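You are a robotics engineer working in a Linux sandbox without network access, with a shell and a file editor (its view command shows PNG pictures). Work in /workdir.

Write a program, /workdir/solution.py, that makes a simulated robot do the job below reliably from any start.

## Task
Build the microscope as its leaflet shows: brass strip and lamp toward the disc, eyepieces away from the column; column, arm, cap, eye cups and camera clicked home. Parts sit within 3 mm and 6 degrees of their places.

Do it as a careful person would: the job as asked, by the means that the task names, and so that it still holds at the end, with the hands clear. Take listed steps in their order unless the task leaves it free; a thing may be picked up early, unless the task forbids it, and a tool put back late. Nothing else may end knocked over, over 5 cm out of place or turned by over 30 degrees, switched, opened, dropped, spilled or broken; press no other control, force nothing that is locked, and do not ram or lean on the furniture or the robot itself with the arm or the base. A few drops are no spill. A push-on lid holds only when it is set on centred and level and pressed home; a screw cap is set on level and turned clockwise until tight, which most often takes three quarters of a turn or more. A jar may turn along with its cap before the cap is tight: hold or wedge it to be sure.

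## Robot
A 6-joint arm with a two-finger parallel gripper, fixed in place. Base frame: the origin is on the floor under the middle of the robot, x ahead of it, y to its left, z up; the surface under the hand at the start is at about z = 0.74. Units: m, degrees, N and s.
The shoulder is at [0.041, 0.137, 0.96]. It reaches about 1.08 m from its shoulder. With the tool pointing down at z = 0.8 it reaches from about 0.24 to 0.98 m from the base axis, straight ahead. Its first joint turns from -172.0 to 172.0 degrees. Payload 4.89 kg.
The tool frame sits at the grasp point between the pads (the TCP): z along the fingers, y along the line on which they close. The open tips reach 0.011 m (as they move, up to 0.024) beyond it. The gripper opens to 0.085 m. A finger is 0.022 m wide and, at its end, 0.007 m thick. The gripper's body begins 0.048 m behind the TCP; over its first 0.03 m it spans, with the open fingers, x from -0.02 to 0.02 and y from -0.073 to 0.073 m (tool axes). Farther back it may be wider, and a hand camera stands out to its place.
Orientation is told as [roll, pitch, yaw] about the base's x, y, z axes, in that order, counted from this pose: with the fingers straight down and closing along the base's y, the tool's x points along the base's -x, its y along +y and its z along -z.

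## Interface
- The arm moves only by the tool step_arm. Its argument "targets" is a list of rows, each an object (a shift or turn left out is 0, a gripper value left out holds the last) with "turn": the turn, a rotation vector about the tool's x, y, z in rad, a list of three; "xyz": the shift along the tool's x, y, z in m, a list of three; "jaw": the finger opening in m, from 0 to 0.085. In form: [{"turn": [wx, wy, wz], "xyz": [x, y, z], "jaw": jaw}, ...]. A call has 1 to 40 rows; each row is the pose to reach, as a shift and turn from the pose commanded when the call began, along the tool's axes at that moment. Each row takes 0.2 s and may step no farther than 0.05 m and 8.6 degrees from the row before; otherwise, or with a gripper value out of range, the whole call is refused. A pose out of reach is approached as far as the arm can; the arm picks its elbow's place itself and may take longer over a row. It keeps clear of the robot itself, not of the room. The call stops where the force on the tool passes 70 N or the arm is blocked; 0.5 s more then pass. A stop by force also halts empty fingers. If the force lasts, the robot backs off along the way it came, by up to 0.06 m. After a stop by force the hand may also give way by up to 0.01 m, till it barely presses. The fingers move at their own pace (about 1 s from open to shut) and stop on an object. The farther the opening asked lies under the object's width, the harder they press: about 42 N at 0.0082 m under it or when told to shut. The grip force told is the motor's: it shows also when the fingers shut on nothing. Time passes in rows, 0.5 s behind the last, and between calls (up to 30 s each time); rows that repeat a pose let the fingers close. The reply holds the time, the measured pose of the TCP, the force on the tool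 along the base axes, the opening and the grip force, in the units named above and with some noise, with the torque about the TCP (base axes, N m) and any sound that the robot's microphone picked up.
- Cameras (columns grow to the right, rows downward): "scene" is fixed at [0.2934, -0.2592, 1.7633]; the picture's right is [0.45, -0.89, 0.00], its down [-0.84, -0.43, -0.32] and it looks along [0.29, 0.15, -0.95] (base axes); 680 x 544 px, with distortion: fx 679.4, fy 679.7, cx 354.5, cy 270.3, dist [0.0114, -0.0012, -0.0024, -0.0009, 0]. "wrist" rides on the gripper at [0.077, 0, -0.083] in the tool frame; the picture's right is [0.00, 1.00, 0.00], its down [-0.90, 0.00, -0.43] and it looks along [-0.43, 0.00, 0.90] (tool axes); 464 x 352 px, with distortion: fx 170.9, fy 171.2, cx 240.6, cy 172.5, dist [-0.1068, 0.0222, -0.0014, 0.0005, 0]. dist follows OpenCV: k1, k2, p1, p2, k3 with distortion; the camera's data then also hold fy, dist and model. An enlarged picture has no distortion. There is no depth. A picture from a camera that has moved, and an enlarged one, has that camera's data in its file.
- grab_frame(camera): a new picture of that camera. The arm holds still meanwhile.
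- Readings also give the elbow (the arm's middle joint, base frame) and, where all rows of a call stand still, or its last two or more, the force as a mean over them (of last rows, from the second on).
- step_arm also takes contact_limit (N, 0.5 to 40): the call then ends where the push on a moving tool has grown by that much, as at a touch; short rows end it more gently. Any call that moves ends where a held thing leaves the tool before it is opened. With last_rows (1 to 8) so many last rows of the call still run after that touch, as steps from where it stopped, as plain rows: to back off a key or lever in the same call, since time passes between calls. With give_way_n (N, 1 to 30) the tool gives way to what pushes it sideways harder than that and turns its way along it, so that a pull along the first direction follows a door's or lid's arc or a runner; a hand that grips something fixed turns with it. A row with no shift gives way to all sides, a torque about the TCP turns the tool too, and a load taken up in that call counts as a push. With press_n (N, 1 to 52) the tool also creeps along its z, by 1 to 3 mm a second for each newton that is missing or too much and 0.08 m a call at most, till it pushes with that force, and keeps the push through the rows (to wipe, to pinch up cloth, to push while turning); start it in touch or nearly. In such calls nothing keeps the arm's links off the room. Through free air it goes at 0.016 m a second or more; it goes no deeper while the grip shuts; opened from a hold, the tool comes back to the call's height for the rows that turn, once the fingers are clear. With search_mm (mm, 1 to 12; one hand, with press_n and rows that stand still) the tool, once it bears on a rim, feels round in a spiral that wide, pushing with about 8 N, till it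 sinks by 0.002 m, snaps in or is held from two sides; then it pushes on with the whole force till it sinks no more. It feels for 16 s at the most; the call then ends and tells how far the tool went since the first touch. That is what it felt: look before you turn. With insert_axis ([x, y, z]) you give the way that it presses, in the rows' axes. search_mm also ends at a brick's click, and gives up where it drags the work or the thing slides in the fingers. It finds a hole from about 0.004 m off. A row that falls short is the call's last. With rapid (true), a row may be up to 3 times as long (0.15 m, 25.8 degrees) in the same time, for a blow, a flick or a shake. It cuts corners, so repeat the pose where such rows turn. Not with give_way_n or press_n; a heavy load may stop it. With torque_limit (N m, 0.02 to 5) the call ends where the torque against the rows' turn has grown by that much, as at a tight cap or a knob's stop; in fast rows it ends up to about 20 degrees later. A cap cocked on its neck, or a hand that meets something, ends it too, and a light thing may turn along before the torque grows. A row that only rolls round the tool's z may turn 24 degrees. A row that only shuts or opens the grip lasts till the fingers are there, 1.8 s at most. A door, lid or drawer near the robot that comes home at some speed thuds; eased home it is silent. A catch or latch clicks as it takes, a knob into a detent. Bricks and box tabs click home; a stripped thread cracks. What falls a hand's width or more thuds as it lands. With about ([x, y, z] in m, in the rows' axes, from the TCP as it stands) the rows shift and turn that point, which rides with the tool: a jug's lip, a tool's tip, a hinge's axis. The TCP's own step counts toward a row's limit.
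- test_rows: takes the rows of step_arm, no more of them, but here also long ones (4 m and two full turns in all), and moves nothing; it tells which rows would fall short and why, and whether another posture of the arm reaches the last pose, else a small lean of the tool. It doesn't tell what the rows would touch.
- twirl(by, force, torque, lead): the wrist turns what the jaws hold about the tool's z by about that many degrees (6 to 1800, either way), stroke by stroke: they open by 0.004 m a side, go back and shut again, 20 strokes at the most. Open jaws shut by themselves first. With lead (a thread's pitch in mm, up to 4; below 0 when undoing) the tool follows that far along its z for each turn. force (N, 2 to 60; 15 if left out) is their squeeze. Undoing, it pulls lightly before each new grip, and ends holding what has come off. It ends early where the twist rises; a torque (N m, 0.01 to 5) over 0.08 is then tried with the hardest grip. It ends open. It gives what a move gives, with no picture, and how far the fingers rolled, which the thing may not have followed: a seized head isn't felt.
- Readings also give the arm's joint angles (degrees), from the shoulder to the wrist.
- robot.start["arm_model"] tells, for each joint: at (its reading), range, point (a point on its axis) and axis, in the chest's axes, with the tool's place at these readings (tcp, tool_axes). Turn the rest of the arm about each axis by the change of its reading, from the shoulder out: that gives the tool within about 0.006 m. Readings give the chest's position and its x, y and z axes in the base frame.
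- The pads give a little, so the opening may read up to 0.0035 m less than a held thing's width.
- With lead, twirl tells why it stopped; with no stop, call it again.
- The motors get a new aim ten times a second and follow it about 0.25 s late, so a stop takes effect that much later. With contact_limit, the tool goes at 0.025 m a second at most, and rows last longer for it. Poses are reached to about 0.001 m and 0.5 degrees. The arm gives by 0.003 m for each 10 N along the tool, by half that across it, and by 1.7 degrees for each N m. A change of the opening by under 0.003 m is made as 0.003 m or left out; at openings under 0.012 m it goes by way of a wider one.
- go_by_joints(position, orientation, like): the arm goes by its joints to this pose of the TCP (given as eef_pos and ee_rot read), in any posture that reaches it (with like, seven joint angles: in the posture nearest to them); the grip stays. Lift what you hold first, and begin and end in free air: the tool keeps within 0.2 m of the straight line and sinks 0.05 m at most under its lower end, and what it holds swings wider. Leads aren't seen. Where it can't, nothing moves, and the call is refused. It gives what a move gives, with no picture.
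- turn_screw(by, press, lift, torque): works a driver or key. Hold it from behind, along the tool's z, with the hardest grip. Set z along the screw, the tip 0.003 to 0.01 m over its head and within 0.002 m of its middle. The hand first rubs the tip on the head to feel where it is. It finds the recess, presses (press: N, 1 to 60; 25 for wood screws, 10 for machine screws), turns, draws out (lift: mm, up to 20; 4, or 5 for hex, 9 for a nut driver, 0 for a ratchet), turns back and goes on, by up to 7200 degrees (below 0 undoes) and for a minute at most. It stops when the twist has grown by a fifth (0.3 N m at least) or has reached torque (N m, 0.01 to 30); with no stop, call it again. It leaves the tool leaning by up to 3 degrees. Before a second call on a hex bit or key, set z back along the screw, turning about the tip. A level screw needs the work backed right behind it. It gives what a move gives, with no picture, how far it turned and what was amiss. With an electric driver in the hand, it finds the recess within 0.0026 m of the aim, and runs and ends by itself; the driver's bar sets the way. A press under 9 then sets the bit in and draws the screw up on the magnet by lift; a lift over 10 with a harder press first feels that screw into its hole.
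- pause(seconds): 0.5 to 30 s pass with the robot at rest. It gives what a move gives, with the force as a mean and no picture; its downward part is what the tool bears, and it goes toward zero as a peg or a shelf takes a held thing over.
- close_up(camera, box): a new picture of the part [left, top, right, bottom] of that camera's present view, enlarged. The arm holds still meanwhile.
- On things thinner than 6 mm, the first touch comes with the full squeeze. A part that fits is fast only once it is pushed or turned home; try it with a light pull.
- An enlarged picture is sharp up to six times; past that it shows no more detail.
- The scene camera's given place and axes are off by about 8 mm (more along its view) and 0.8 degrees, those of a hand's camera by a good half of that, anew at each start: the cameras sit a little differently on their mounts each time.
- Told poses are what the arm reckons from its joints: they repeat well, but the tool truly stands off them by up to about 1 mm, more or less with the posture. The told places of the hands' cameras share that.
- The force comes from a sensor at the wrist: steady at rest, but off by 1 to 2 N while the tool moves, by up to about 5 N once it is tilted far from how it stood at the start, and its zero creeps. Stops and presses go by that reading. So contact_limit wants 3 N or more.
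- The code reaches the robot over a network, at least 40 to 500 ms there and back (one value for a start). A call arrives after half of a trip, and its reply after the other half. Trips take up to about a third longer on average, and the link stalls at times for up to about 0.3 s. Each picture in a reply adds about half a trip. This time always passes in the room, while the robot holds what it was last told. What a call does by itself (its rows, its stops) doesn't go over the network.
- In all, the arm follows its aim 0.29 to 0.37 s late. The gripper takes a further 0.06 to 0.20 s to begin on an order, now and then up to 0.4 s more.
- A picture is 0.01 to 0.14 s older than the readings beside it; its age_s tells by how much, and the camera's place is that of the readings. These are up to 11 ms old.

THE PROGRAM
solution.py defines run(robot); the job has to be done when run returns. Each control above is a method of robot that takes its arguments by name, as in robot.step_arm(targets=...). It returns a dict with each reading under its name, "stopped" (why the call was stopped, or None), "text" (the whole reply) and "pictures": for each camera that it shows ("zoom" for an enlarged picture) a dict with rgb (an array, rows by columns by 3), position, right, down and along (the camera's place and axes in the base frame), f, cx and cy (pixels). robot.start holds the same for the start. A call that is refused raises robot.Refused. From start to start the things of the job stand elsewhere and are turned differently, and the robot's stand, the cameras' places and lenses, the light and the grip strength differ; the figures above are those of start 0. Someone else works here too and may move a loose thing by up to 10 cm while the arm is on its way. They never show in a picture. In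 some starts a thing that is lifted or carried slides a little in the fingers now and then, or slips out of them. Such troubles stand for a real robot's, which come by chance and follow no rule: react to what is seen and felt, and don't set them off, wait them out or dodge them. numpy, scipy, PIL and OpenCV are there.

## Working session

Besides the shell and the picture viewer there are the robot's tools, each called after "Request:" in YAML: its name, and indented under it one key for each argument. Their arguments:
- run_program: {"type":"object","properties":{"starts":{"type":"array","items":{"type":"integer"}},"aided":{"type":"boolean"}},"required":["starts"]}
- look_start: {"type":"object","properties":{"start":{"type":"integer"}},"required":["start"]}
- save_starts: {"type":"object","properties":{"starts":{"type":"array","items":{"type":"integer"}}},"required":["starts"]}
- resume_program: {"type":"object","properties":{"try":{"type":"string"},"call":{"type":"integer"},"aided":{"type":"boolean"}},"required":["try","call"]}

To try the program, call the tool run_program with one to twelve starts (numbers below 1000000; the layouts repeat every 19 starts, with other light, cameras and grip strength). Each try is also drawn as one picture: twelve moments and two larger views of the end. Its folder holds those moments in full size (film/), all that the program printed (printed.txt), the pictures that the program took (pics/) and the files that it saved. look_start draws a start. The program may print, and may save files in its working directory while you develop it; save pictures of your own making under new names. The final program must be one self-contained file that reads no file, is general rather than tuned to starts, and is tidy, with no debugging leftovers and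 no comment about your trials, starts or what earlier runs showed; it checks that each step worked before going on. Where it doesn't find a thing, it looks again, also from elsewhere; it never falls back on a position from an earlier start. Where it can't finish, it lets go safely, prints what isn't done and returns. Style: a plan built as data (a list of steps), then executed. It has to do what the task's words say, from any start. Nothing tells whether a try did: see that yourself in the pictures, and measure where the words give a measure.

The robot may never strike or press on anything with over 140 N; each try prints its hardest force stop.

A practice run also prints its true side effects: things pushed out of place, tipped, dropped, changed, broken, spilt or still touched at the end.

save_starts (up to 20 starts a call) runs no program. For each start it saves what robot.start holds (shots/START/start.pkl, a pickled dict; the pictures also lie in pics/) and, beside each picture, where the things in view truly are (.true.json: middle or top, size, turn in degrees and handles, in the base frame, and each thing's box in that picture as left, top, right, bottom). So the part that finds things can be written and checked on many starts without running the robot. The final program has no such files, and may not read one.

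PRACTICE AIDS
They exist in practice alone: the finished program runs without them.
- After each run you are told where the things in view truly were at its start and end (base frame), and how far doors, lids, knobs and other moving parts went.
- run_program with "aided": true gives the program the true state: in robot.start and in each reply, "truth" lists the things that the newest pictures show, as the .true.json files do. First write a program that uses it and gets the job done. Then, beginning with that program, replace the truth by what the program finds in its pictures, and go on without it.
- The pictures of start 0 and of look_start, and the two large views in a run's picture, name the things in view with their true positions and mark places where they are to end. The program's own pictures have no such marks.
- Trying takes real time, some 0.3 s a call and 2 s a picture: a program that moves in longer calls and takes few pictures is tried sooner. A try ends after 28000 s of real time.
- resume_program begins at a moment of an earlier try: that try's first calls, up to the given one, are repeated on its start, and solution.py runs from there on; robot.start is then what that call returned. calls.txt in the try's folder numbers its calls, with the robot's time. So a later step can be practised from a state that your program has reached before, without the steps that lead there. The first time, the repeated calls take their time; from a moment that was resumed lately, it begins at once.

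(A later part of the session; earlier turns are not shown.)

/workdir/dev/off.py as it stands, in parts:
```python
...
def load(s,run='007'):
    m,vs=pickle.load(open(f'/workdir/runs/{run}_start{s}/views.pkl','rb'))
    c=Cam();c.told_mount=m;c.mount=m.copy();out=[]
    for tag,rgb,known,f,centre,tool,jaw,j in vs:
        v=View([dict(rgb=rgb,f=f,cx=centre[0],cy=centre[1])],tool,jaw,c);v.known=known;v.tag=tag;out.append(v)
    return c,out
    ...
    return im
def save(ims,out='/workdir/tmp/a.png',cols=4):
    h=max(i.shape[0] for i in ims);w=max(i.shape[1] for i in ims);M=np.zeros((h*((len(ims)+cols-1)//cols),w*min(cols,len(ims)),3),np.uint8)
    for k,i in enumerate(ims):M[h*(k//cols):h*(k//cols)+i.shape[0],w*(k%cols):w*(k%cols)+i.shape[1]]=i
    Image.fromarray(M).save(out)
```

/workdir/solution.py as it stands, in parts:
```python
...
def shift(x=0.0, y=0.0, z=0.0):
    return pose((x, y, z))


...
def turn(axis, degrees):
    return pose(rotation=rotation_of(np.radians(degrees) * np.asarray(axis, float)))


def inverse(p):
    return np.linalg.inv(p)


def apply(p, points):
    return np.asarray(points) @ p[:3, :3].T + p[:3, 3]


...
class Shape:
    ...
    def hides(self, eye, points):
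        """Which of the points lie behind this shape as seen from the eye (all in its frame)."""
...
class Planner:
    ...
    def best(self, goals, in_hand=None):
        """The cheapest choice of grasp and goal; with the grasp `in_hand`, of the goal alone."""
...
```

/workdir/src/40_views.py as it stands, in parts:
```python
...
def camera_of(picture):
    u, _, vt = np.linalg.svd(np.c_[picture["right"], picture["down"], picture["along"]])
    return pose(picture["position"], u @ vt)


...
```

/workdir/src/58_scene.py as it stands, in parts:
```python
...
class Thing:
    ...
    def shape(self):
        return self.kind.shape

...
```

View /workdir/runs/031_start205/film.png

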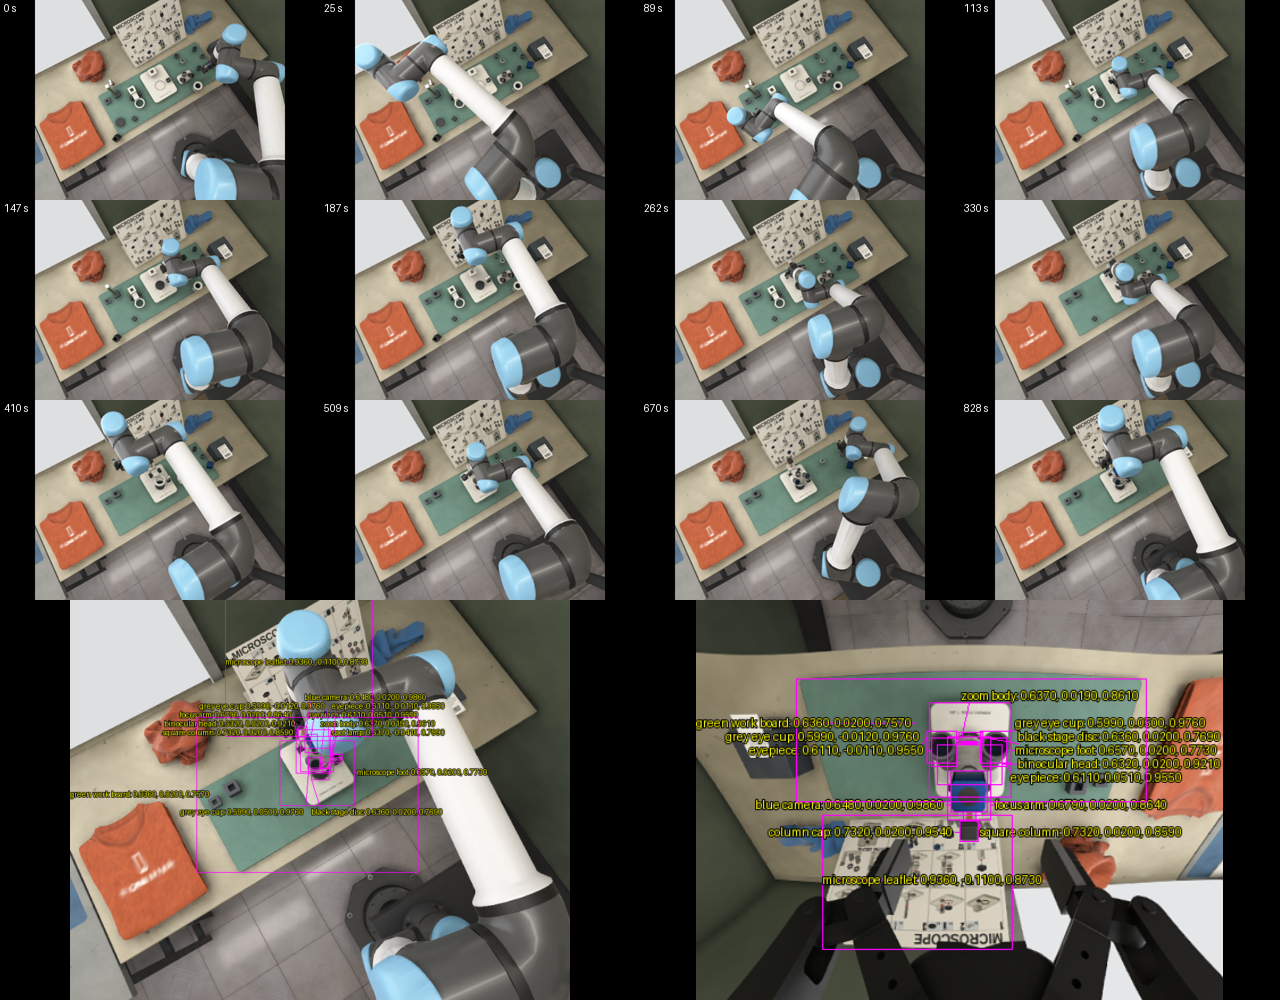

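Request:
run_program:
  starts: [206,207,208,209,210,211]

```text
start 206: the program ran to its end; ended at 816 s after 434 calls; force stops 0; side effects: none; picture: runs/032_start206/film.png
truly, at the start (base frame, m): microscope foot middle [0.606, 0.02, 0.773], turned -90.0 degrees; black stage disc middle [0.496, 0.379, 0.753], turned -49.0 degrees; spot lamp middle [0.72, 0.307, 0.783], turned 106.0 degrees; black spacer sleeve middle [0.58, 0.331, 0.77], turned -4.0 degrees; zoom body middle [0.671, -0.13, 0.783], turned -90.0 degrees; binocular head middle [0.492, -0.154, 0.788], turned -173.0 degrees; eyepiece middle [0.604, -0.2, 0.769], turned -2.0 degrees; eyepiece middle [0.703, -0.309, 0.769], turned 103.0 degrees; silver camera adapter middle [0.656, -0.302, 0.768], turned 97.0 degrees; square column middle [0.681, 0.29, 0.843], turned -90.0 degrees; focus arm middle [0.548, 0.169, 0.769], turned -99.0 degrees; column cap middle [0.506, 0.28, 0.756], turned -90.0 degrees; grey eye cup middle [0.551, -0.244, 0.755], turned -98.0 degrees; blue camera middle [0.538, -0.309, 0.768], turned -61.0 degrees; address label middle [0.549, -0.45, 0.815], turned -90.0 degrees; label feeder middle [0.587, -0.45, 0.777], turned -90.0 degrees
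truly, at the end (base frame, m): microscope foot middle [0.607, 0.02, 0.773], turned -90.0 degrees; black stage disc middle [0.586, 0.02, 0.769], turned -109.0 degrees; black spacer sleeve middle [0.681, 0.02, 0.82], turned 1.0 degrees; zoom body middle [0.587, 0.02, 0.861], turned -85.0 degrees; binocular head middle [0.582, 0.02, 0.921], turned -90.0 degrees; eyepiece middle [0.561, -0.011, 0.955], turned -1.0 degrees; eyepiece middle [0.561, 0.051, 0.955], turned 126.0 degrees; silver camera adapter middle [0.598, 0.02, 0.951], turned 132.0 degrees; square column middle [0.682, 0.02, 0.859], turned -90.0 degrees; focus arm middle [0.629, 0.02, 0.864], turned -90.0 degrees; column cap middle [0.682, 0.02, 0.954], turned -89.0 degrees; grey eye cup middle [0.549, -0.011, 0.976], turned -60.0 degrees; grey eye cup middle [0.549, 0.051, 0.976], turned 73.0 degrees; blue camera middle [0.598, 0.02, 0.986], turned 0.0 degrees; green work board middle [0.586, 0.02, 0.757], turned -90.0 degrees
sleeve: the sleeve slipped out of the fingers
focus arm: the focus arm did not go home
The microscope is built.

start 207: the program ran to its end; ended at 975 s after 478 calls; force stops 0; side effects: none; picture: runs/032_start207/film.png
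truly, at the start (base frame, m): microscope foot middle [0.556, -0.03, 0.773], turned -90.0 degrees; black stage disc middle [0.461, 0.305, 0.753], turned -90.0 degrees; spot lamp middle [0.637, 0.384, 0.775], turned 96.0 degrees; black spacer sleeve middle [0.374, 0.325, 0.768], turned -150.0 degrees; zoom body middle [0.671, -0.221, 0.783], turned 151.0 degrees; binocular head middle [0.492, -0.195, 0.788], turned -90.0 degrees; eyepiece middle [0.665, -0.311, 0.769], turned -25.0 degrees; eyepiece middle [0.631, -0.36, 0.769], turned -90.0 degrees; silver camera adapter middle [0.47, -0.28, 0.768], turned 116.0 degrees; square column middle [0.631, 0.24, 0.843], turned -90.0 degrees; focus arm middle [0.543, 0.14, 0.769], turned -90.0 degrees; column cap middle [0.432, 0.223, 0.756], turned 10.0 degrees; grey eye cup middle [0.55, -0.281, 0.755], turned 152.0 degrees; grey eye cup middle [0.589, -0.225, 0.755], turned 75.0 degrees; blue camera middle [0.462, -0.395, 0.768], turned 70.0 degrees; green work board middle [0.536, -0.03, 0.757], turned -90.0 degrees
truly, at the end (base frame, m): microscope foot middle [0.557, -0.03, 0.773], turned -90.0 degrees; black stage disc middle [0.537, -0.03, 0.769], turned -134.0 degrees; zoom body middle [0.537, -0.03, 0.861], turned 166.0 degrees; binocular head middle [0.533, -0.03, 0.921], turned -89.0 degrees; eyepiece middle [0.511, 0.0, 0.955], turned -38.0 degrees; eyepiece middle [0.512, -0.062, 0.955], turned -75.0 degrees; silver camera adapter middle [0.549, -0.03, 0.951], turned -179.0 degrees; square column middle [0.632, -0.03, 0.859], turned -90.0 degrees; focus arm middle [0.579, -0.03, 0.864], turned -90.0 degrees; column cap middle [0.632, -0.03, 0.954], turned 0.0 degrees; grey eye cup middle [0.498, 0.0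, 0.976], turned 160.0 degrees; grey eye cup middle [0.5, -0.062, 0.976], turned 81.0 degrees; blue camera middle [0.549, -0.03, 0.986], turned 91.0 degrees; green work board middle [0.536, -0.03, 0.757], turned -90.0 degrees; microscope leaflet middle [0.847, -0.088, 0.873], turned -93.0 degrees
head: the binocular head slipped out of the fingers
head: the binocular head slipped out of the fingers
head: the binocular head is not in the fingers as it should be
The microscope is built.

start 208: the program ran to its end; ended at 744 s after 350 calls; force stops 0; side effects: none; picture: runs/032_start208/film.png
truly, at the start (base frame, m): microscope foot middle [0.606, -0.03, 0.773], turned -90.0 degrees; black stage disc middle [0.511, 0.305, 0.753], turned -90.0 degrees; spot lamp middle [0.755, 0.382, 0.775], turned 114.0 degrees; black spacer sleeve middle [0.644, 0.383, 0.762], turned -55.0 degrees; zoom body middle [0.731, -0.179, 0.783], turned 76.0 degrees; binocular head middle [0.542, -0.195, 0.788], turned -90.0 degrees; eyepiece middle [0.71, -0.312, 0.769], turned 117.0 degrees; eyepiece middle [0.692, -0.386, 0.769], turned 112.0 degrees; silver camera adapter middle [0.533, -0.277, 0.768], turned 1.0 degrees; square column middle [0.681, 0.24, 0.843], turned -90.0 degrees; focus arm middle [0.575, 0.128, 0.769], turned -78.0 degrees; column cap middle [0.477, 0.239, 0.756], turned 85.0 degrees; grey eye cup middle [0.637, -0.217, 0.755], turned 153.0 degrees; grey eye cup middle [0.599, -0.283, 0.755], turned 49.0 degrees; blue camera middle [0.603, -0.345, 0.768], turned -107.0 degrees; address label middle [0.549, -0.5, 0.815], turned -90.0 degrees
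truly, at the end (base frame, m): microscope foot middle [0.607, -0.03, 0.773], turned -90.0 degrees; black stage disc middle [0.586, -0.03, 0.769], turned -133.0 degrees; spot lamp middle [0.587, -0.091, 0.799], turned -90.0 degrees; black spacer sleeve middle [0.682, -0.03, 0.82], turned -90.0 degrees; zoom body middle [0.587, -0.03, 0.861], turned 91.0 degrees; binocular head middle [0.583, -0.03, 0.921], turned -89.0 degrees; eyepiece middle [0.562, -0.062, 0.955], turned 120.0 degrees; eyepiece middle [0.561, 0.0, 0.955], turned 139.0 degrees; silver camera adapter middle [0.599, -0.03, 0.951], turned 47.0 degrees; square column middle [0.682, -0.03, 0.859], turned -90.0 degrees; focus arm middle [0.629, -0.03, 0.864], turned -90.0 degrees; column cap middle [0.682, -0.03, 0.954], turned 90.0 degrees; grey eye cup middle [0.55, -0.062, 0.976], turned 144.0 degrees; grey eye cup middle [0.548, 0.0, 0.976], turned 92.0 degrees; blue camera middle [0.599, -0.03, 0.986], turned -89.0 degrees; green work board middle [0.586, -0.03, 0.757], turned -90.0 degrees
The microscope is built.

start 209: the program ran to its end; ended at 666 s after 344 calls; force stops 0; side effects: none; picture: runs/032_start209/film.png
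truly, at the start (base frame, m): microscope foot middle [0.556, -0.13, 0.773], turned -90.0 degrees; black stage disc middle [0.461, 0.205, 0.753], turned -90.0 degrees; spot lamp middle [0.697, 0.285, 0.775], turned -33.0 degrees; black spacer sleeve middle [0.555, 0.229, 0.77], turned 3.0 degrees; zoom body middle [0.66, -0.276, 0.783], turned -42.0 degrees; binocular head middle [0.492, -0.295, 0.788], turned -90.0 degrees; eyepiece middle [0.577, -0.348, 0.769], turned 47.0 degrees; eyepiece middle [0.631, -0.46, 0.769], turned -90.0 degrees; silver camera adapter middle [0.47, -0.374, 0.768], turned -99.0 degrees; square column middle [0.631, 0.14, 0.843], turned -90.0 degrees; focus arm middle [0.544, 0.04, 0.769], turned -90.0 degrees; column cap middle [0.475, 0.137, 0.756], turned -78.0 degrees; grey eye cup middle [0.659, -0.363, 0.755], turned 109.0 degrees; grey eye cup middle [0.562, -0.437, 0.755], turned 63.0 degrees; blue camera middle [0.456, -0.465, 0.768], turned -90.0 degrees; folded orange t-shirt middle [0.56, 0.486, 0.769], turned -89.0 degrees
truly, at the end (base frame, m): microscope foot middle [0.557, -0.13, 0.773], turned -90.0 degrees; black stage disc middle [0.537, -0.13, 0.769], turned -105.0 degrees; spot lamp middle [0.536, -0.191, 0.799], turned -90.0 degrees; black spacer sleeve middle [0.632, -0.13, 0.82], turned -91.0 degrees; zoom body middle [0.537, -0.129, 0.861], turned -37.0 degrees; binocular head middle [0.533, -0.129, 0.921], turned -89.0 degrees; eyepiece middle [0.511, -0.099, 0.955], turned 65.0 degrees; eyepiece middle [0.512, -0.16, 0.955], turned -90.0 degrees; silver camera adapter middle [0.549, -0.129, 0.951], turned -39.0 degrees; square column middle [0.632, -0.13, 0.859], turned -91.0 degrees; focus arm middle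 [0.579, -0.13, 0.864], turned -91.0 degrees; column cap middle [0.632, -0.13, 0.954], turned -91.0 degrees; grey eye cup middle [0.498, -0.099, 0.976], turned 111.0 degrees; grey eye cup middle [0.5, -0.161, 0.976], turned 78.0 degrees; blue camera middle [0.549, -0.129, 0.986], turned 1.0 degrees; green work board middle [0.536, -0.13, 0.757], turned -90.0 degrees
The microscope is built.

start 210: the program ran to its end; ended at 721 s after 387 calls; force stops 0; side effects: none; picture: runs/032_start210/film.png
truly, at the start (base frame, m): microscope foot middle [0.656, -0.13, 0.773], turned -90.0 degrees; black stage disc middle [0.561, 0.205, 0.753], turned -90.0 degrees; spot lamp middle [0.82, 0.121, 0.753], turned 158.0 degrees; black spacer sleeve middle [0.492, 0.264, 0.767], turned -109.0 degrees; zoom body middle [0.724, -0.267, 0.783], turned 11.0 degrees; binocular head middle [0.532, -0.317, 0.788], turned -5.0 degrees; eyepiece middle [0.756, -0.354, 0.769], turned 108.0 degrees; eyepiece middle [0.765, -0.494, 0.769], turned 120.0 degrees; silver camera adapter middle [0.701, -0.362, 0.768], turned 157.0 degrees; square column middle [0.731, 0.14, 0.843], turned -90.0 degrees; focus arm middle [0.644, 0.04, 0.769], turned -90.0 degrees; column cap middle [0.556, 0.13, 0.756], turned -90.0 degrees; grey eye cup middle [0.604, -0.388, 0.755], turned 90.0 degrees; grey eye cup middle [0.669, -0.489, 0.755], turned -103.0 degrees; blue camera middle [0.571, -0.471, 0.768], turned 151.0 degrees; folded orange t-shirt middle [0.66, 0.486, 0.769], turned -89.0 degrees
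truly, at the end (base frame, m): microscope foot middle [0.657, -0.13, 0.773], turned -90.0 degrees; black stage disc middle [0.637, -0.13, 0.769], turned -131.0 degrees; spot lamp middle [0.637, -0.191, 0.799], turned -91.0 degrees; zoom body middle [0.637, -0.13, 0.861], turned 11.0 degrees; binocular head middle [0.633, -0.13, 0.921], turned -89.0 degrees; eyepiece middle [0.612, -0.161, 0.955], turned 113.0 degrees; eyepiece middle [0.611, -0.1, 0.955], turned 136.0 degrees; silver camera adapter middle [0.649, -0.13, 0.951], turned -168.0 degrees; square column middle [0.732, -0.13, 0.859], turned -90.0 degrees; focus arm middle [0.679, -0.13, 0.864], turned -90.0 degrees; column cap middle [0.732, -0.13, 0.954], turned -91.0 degrees; grey eye cup middle [0.6, -0.161, 0.976], turned 147.0 degrees; grey eye cup middle [0.599, -0.1, 0.976], turned -69.0 degrees; blue camera middle [0.649, -0.13, 0.986], turned -179.0 degrees; green work board middle [0.636, -0.13, 0.757], turned -90.0 degrees; microscope leaflet middle [0.94, -0.197, 0.873], turned -86.0 degrees
left eye cup: the eye cup slipped out of the fingers
The microscope is built.

start 211: the program ran to its end; ended at 703 s after 379 calls; force stops 0; side effects: none; picture: runs/032_start211/film.png
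truly, at the start (base frame, m): microscope foot middle [0.556, 0.02, 0.773], turned -90.0 degrees; black stage disc middle [0.461, 0.355, 0.753], turned -90.0 degrees; spot lamp middle [0.7, 0.399, 0.775], turned -23.0 degrees; black spacer sleeve middle [0.547, 0.435, 0.762], turned -11.0 degrees; zoom body middle [0.68, -0.187, 0.783], turned 64.0 degrees; binocular head middle [0.438, -0.144, 0.788], turned -10.0 degrees; eyepiece middle [0.602, -0.197, 0.769], turned 136.0 degrees; eyepiece middle [0.614, -0.327, 0.769], turned -68.0 degrees; silver camera adapter middle [0.456, -0.24, 0.768], turned -90.0 degrees; square column middle [0.631, 0.29, 0.843], turned -90.0 degrees; focus arm middle [0.473, 0.197, 0.769], turned 99.0 degrees; column cap middle [0.441, 0.281, 0.756], turned 139.0 degrees; grey eye cup middle [0.576, -0.271, 0.755], turned 109.0 degrees; grey eye cup middle [0.551, -0.32, 0.755], turned 90.0 degrees; blue camera middle [0.456, -0.315, 0.768], turned -90.0 degrees; green work board middle [0.536, 0.02, 0.757], turned -90.0 degrees
truly, at the end (base frame, m): microscope foot middle [0.557, 0.02, 0.773], turned -90.0 degrees; black stage disc middle [0.537, 0.02, 0.769], turned -152.0 degrees; zoom body middle [0.538, 0.021, 0.861], turned 79.0 degrees; binocular head middle [0.533, 0.021, 0.921], turned -89.0 degrees; eyepiece middle [0.512, -0.01, 0.955], turned 131.0 degrees; eyepiece middle [0.511, 0.051, 0.955], turned -42.0 degrees; silver camera adapter middle [0.55, 0.021, 0.951], turned -45.0 degrees; square column middle [0.632, 0.02, 0.859], turned -90.0 degrees; focus arm middle [0.58, 0.02, 0.864], turned -90.0 degrees; column cap middle [0.632, 0.02, 0.954], turned 89.0 degrees; grey eye cup middle [0.5, -0.01, 0.976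], turned 124.0 degrees; grey eye cup middle [0.499, 0.051, 0.976], turned 178.0 degrees; blue camera middle [0.55, 0.021, 0.986], turned 1.0 degrees; green work board middle [0.536, 0.02, 0.757], turned -90.0 degrees; microscope leaflet middle [0.84, -0.046, 0.873], turned -93.0 degrees
column: the column slipped out of the fingers
The microscope is built.
```

```bash
cd /workdir; cat > tmp/vis.py <<'E'
import glob,json,sys,numpy as np,cv2
F={201:('031',.657,-.03),202:('031',.657,.02),203:('031',.616,-.185),205:('031',.657,.02),206:('032',.607,.02),207:('032',.557,-.03),210:('032',.657,-.13),211:('032',.557,.02)}
def proj(c,p):
    d=np.array(p)-c['position']; z=d@c['along']
    return np.array([c['cx']+c['f']*(d@c['right'])/z,c['cy']+c['f']*(d@c['down'])/z]),z
rows=[]
for s,(r,fx,fy) in F.items():
    js=sorted(glob.glob(f'runs/{r}_start{s}/pics/*_zoom.json')); tiles=[]
    for p,ok,half in (((fx-.02,fy-.058,.805),lambda c:c['position'][1]<fy-.075,.055),((fx+.075,fy,.82),lambda c:abs(c['position'][1]-fy)>.09 and c['position'][2]<1.2,.06)):
        n=0
        for j in js[::-1]:
            c=json.load(open(j)); uv,z=proj(c,p)
            if z<=0 or not ok(c): continue
            im=cv2.imread(j[:-4]+'png'); h=c['f']*half/z
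            if .6*h<uv[0]<im.shape[1]-.6*h and .6*h<uv[1]<im.shape[0]-.6*h:
                t=cv2.resize(cv2.getRectSubPix(im,(int(2*h),int(2*h)),tuple(map(float,uv))),(200,200),interpolation=cv2.INTER_CUBIC)
                t=np.clip(255*(t/255.)**.7,0,255).astype(np.uint8)
                cv2.circle(t,(100,100),2,(0,0,255),-1)
                cv2.putText(t,f"{s} #{j[-13:-10]}",(3,14),0,.5,(0,255,255),1); tiles.append(t); n+=1
                if n==2: break
        tiles+= [np.zeros((200,200,3),np.uint8)]*(2-n)
    rows.append(np.hstack(tiles))
cv2.imwrite('tmp/a.png',np.vstack([np.hstack(rows[i:i+2]) for i in range(0,8,2)]))
E
python3 tmp/vis.py
```

```text
(no output)
```

View /workdir/tmp/a.png

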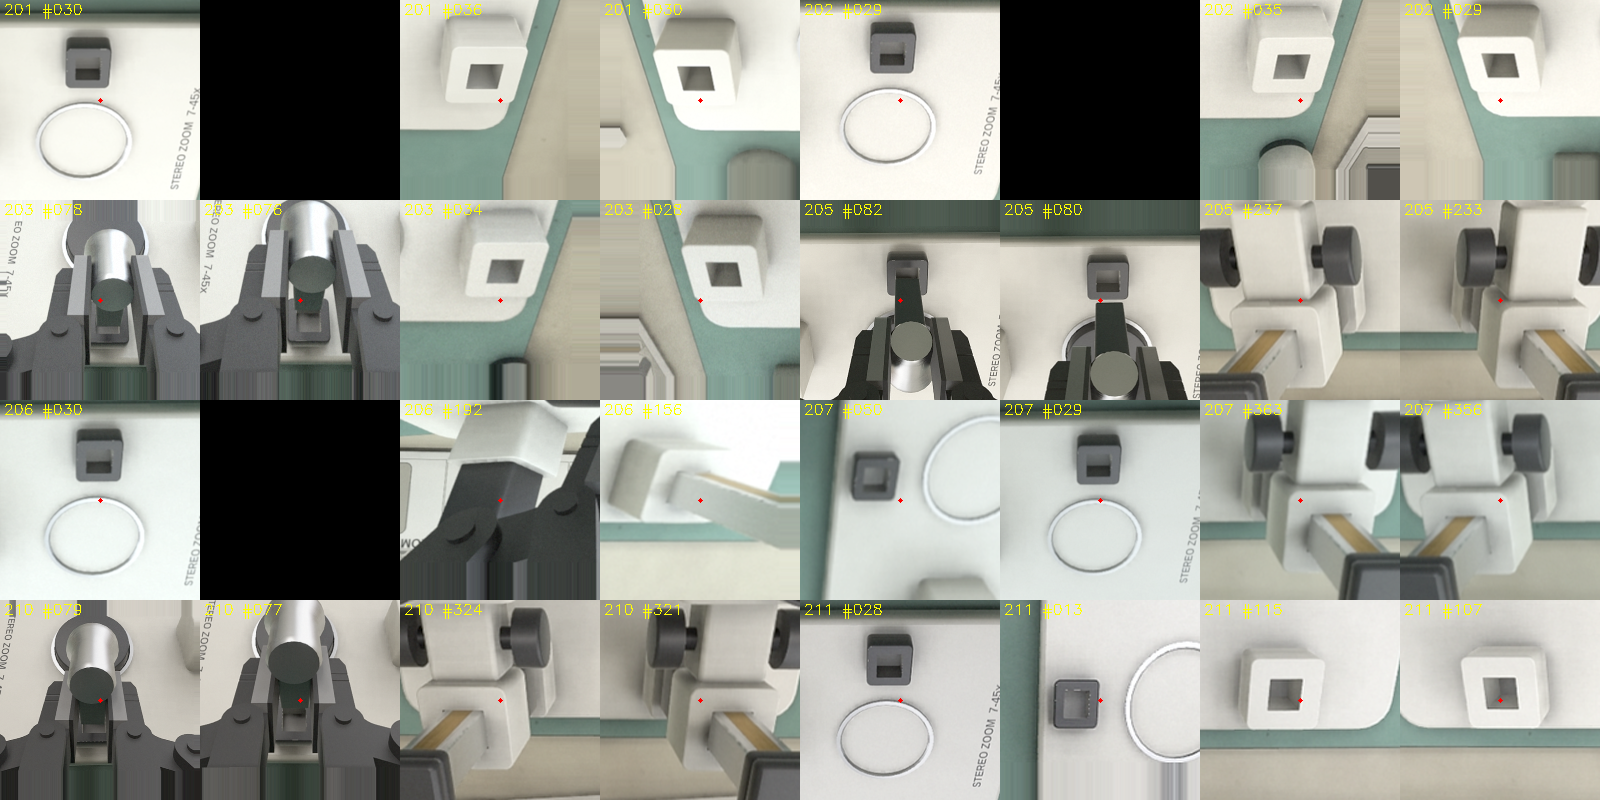

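```bash
cd /workdir; cat > tmp/vis.py <<'E'
import glob,json,sys,numpy as np,cv2
sys.path.insert(0,'.')
import solution as S
F={201:('031',.657,-.03,-90.4),202:('031',.657,.02,-90),203:('031',.616,-.185,-91),205:('031',.657,.02,-90),206:('032',.607,.02,-90),207:('032',.557,-.03,-90),210:('032',.657,-.13,-90),211:('032',.557,.02,-90)}
steps=[s for s in S.PLAN if isinstance(s,S.Step)]
def proj(c,p):
    d=np.array(p)-c['position']; z=d@c['along']
    return np.array([c['cx']+c['f']*(d@c['right'])/z,c['cy']+c['f']*(d@c['down'])/z]).T,z
rows=[]
for s,(r,fx,fy,yaw) in F.items():
    foot=S.shift(fx,fy,.748)@S.turn(S.Z,yaw)
    js=sorted(glob.glob(f'runs/{r}_start{s}/pics/*_zoom.json')); tiles=[]
    for name,upto in (('lamp',14),('lamp',7),('sleeve',14),('sleeve',4)):
        st=next(x for x in steps if x.name==name); place=foot@st.home
        pts=S.apply(place,st.kind.shape.skin)[::7]; mid=S.apply(place,st.kind.shape.middle)
        others=[(x.kind.shape,foot@x.home) for x in steps[:upto] if x is not st]
        frac={14:(.75,1),7:(.42,.6),4:(.28,.40)}[upto]; best=(-1,)
        for j in js[int(frac[0]*len(js)):int(frac[1]*len(js))]:
            c=json.load(open(j)); uv,z=proj(c,pts)
            if z.min()<=0: continue
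            im=cv2.imread(j[:-4]+'png'); ok=(uv>0).all(1)&(uv[:,0]<im.shape[1])&(uv[:,1]<im.shape[0])
            if not ok.any(): continue
            for sh,pl in others: ok&=~sh.hides(S.apply(S.inverse(pl),np.array(c['position'])),S.apply(S.inverse(pl),pts))
            if ok.mean()>=best[0]: best=(ok.mean(),j,c,im)
        if len(best)==1: tiles.append(np.zeros((200,200,3),np.uint8)); continue
        _,j,c,im=best; uv,z=proj(c,mid); h=c['f']*.055/z
        t=cv2.resize(cv2.getRectSubPix(im,(int(2*h),int(2*h)),tuple(map(float,uv))),(200,200),interpolation=cv2.INTER_CUBIC)
        t=np.clip(255*(t/255.)**.7,0,255).astype(np.uint8)
        cv2.circle(t,(100,100),2,(0,0,255),-1)
        cv2.putText(t,f"{s} {name} #{j[-13:-10]}",(3,14),0,.5,(0,0,255),1); tiles.append(t)
    rows.append(np.hstack(tiles))
cv2.imwrite('tmp/a.png',np.vstack([np.hstack(rows[i:i+2]) for i in range(0,8,2)]))
E
python3 tmp/vis.py
```

```text
(no output)
```

View /workdir/tmp/a.png

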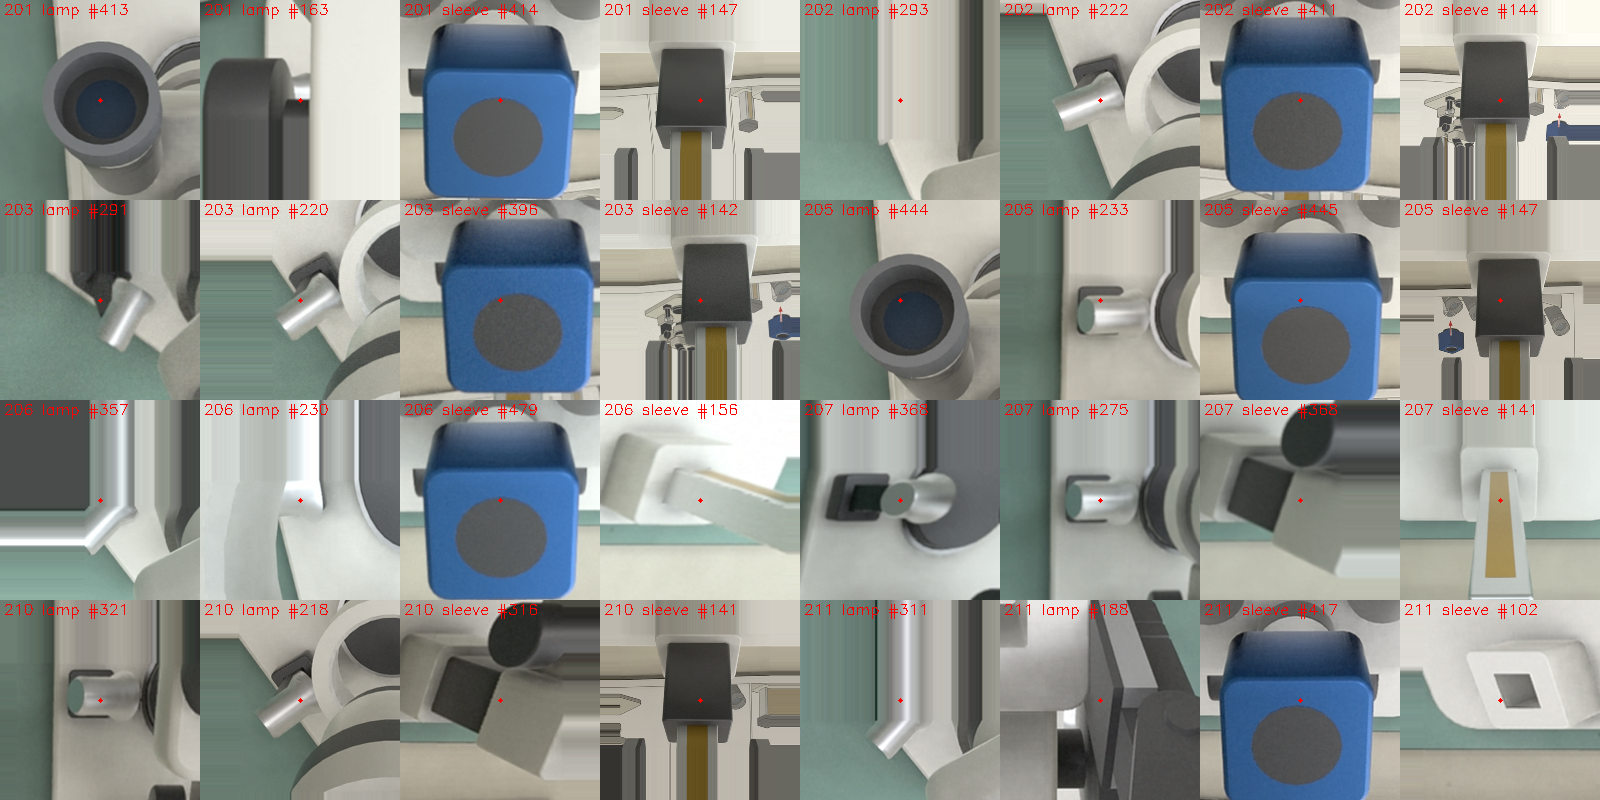

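```bash
cd /workdir; cat > tmp/vis2.py <<'E'
import glob,json,sys,numpy as np,cv2
def proj(c,p):
    d=np.array(p)-c['position']; z=d@c['along']
    return np.array([c['cx']+c['f']*(d@c['right'])/z,c['cy']+c['f']*(d@c['down'])/z]),z
rows=[]
for s,r,p,first in ((201,'031',(.637,-.091,.81),85),(206,'032',(.587,-.041,.81),85),(211,'032',(.537,-.041,.81),85),(211,'032',(.632,.02,.82),150)):
    ok=[]
    for j in sorted(glob.glob(f'runs/{r}_start{s}/pics/*_zoom.json')):
        if int(j[-13:-10])<first: continue
        c=json.load(open(j)); uv,z=proj(c,p)
        if z<=0: continue
        im=cv2.imread(j[:-4]+'png'); h=c['f']*.05/z
        if .4*h<uv[0]<im.shape[1]-.4*h and .4*h<uv[1]<im.shape[0]-.4*h:
            t=cv2.resize(cv2.getRectSubPix(im,(int(2*h),int(2*h)),tuple(map(float,uv))),(160,160),interpolation=cv2.INTER_CUBIC)
            t=np.clip(255*(t/255.)**.7,0,255).astype(np.uint8)
            cv2.putText(t,f"{s} #{j[-13:-10]}",(3,14),0,.5,(0,0,255),1); ok.append(t)
    pick=[ok[int(i)] for i in np.linspace(0,len(ok)-1,20)]
    rows+=[np.hstack(pick[:10]),np.hstack(pick[10:])]
cv2.imwrite('tmp/a.png',np.vstack(rows))
E
python3 tmp/vis2.py
```

```text
(no output)
```

View /workdir/tmp/a.png

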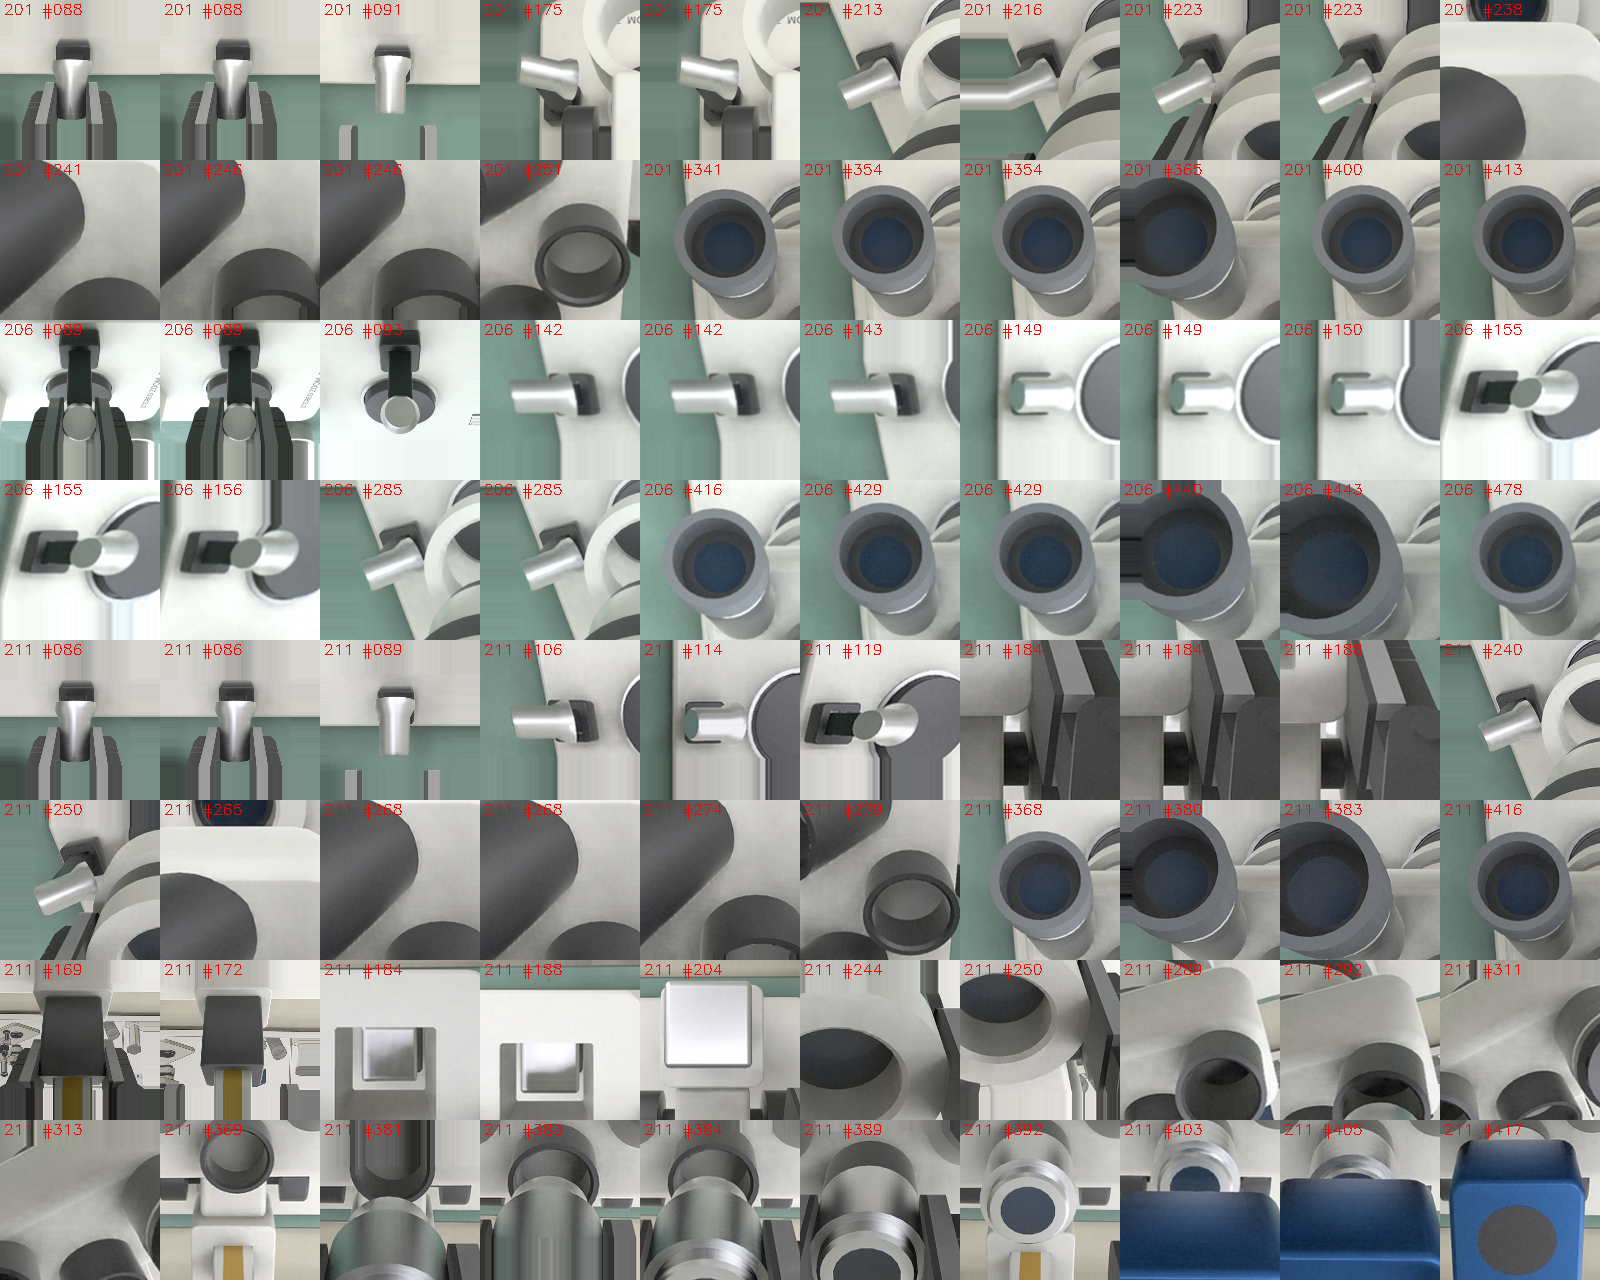

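```bash
cd /workdir; rm -f tmp/watch.on; sleep 2; pgrep -af memwatch; md5sum solution.py runs/031_start200/solution.py runs/032_start211/solution.py; grep -c "#DEV" solution.py; cat runs/03[12]_start*/printed.txt | sort | uniq -c
```

```text
86d34403d62ce61a5758c922577b987e  solution.py
86d34403d62ce61a5758c922577b987e  runs/031_start200/solution.py
86d34403d62ce61a5758c922577b987e  runs/032_start211/solution.py
0
     12 The microscope is built.
      1 column: the column slipped out of the fingers
      1 focus arm: the focus arm did not go home
      1 head: the binocular head does not sit right
      1 head: the binocular head is not in the fingers as it should be
      2 head: the binocular head slipped out of the fingers
      1 left eye cup: the eye cup slipped out of the fingers
      1 sleeve: the sleeve slipped out of the fingers
      1 zoom body: the zoom body did not go home
      1 zoom body: the zoom body slipped out of the fingers
```

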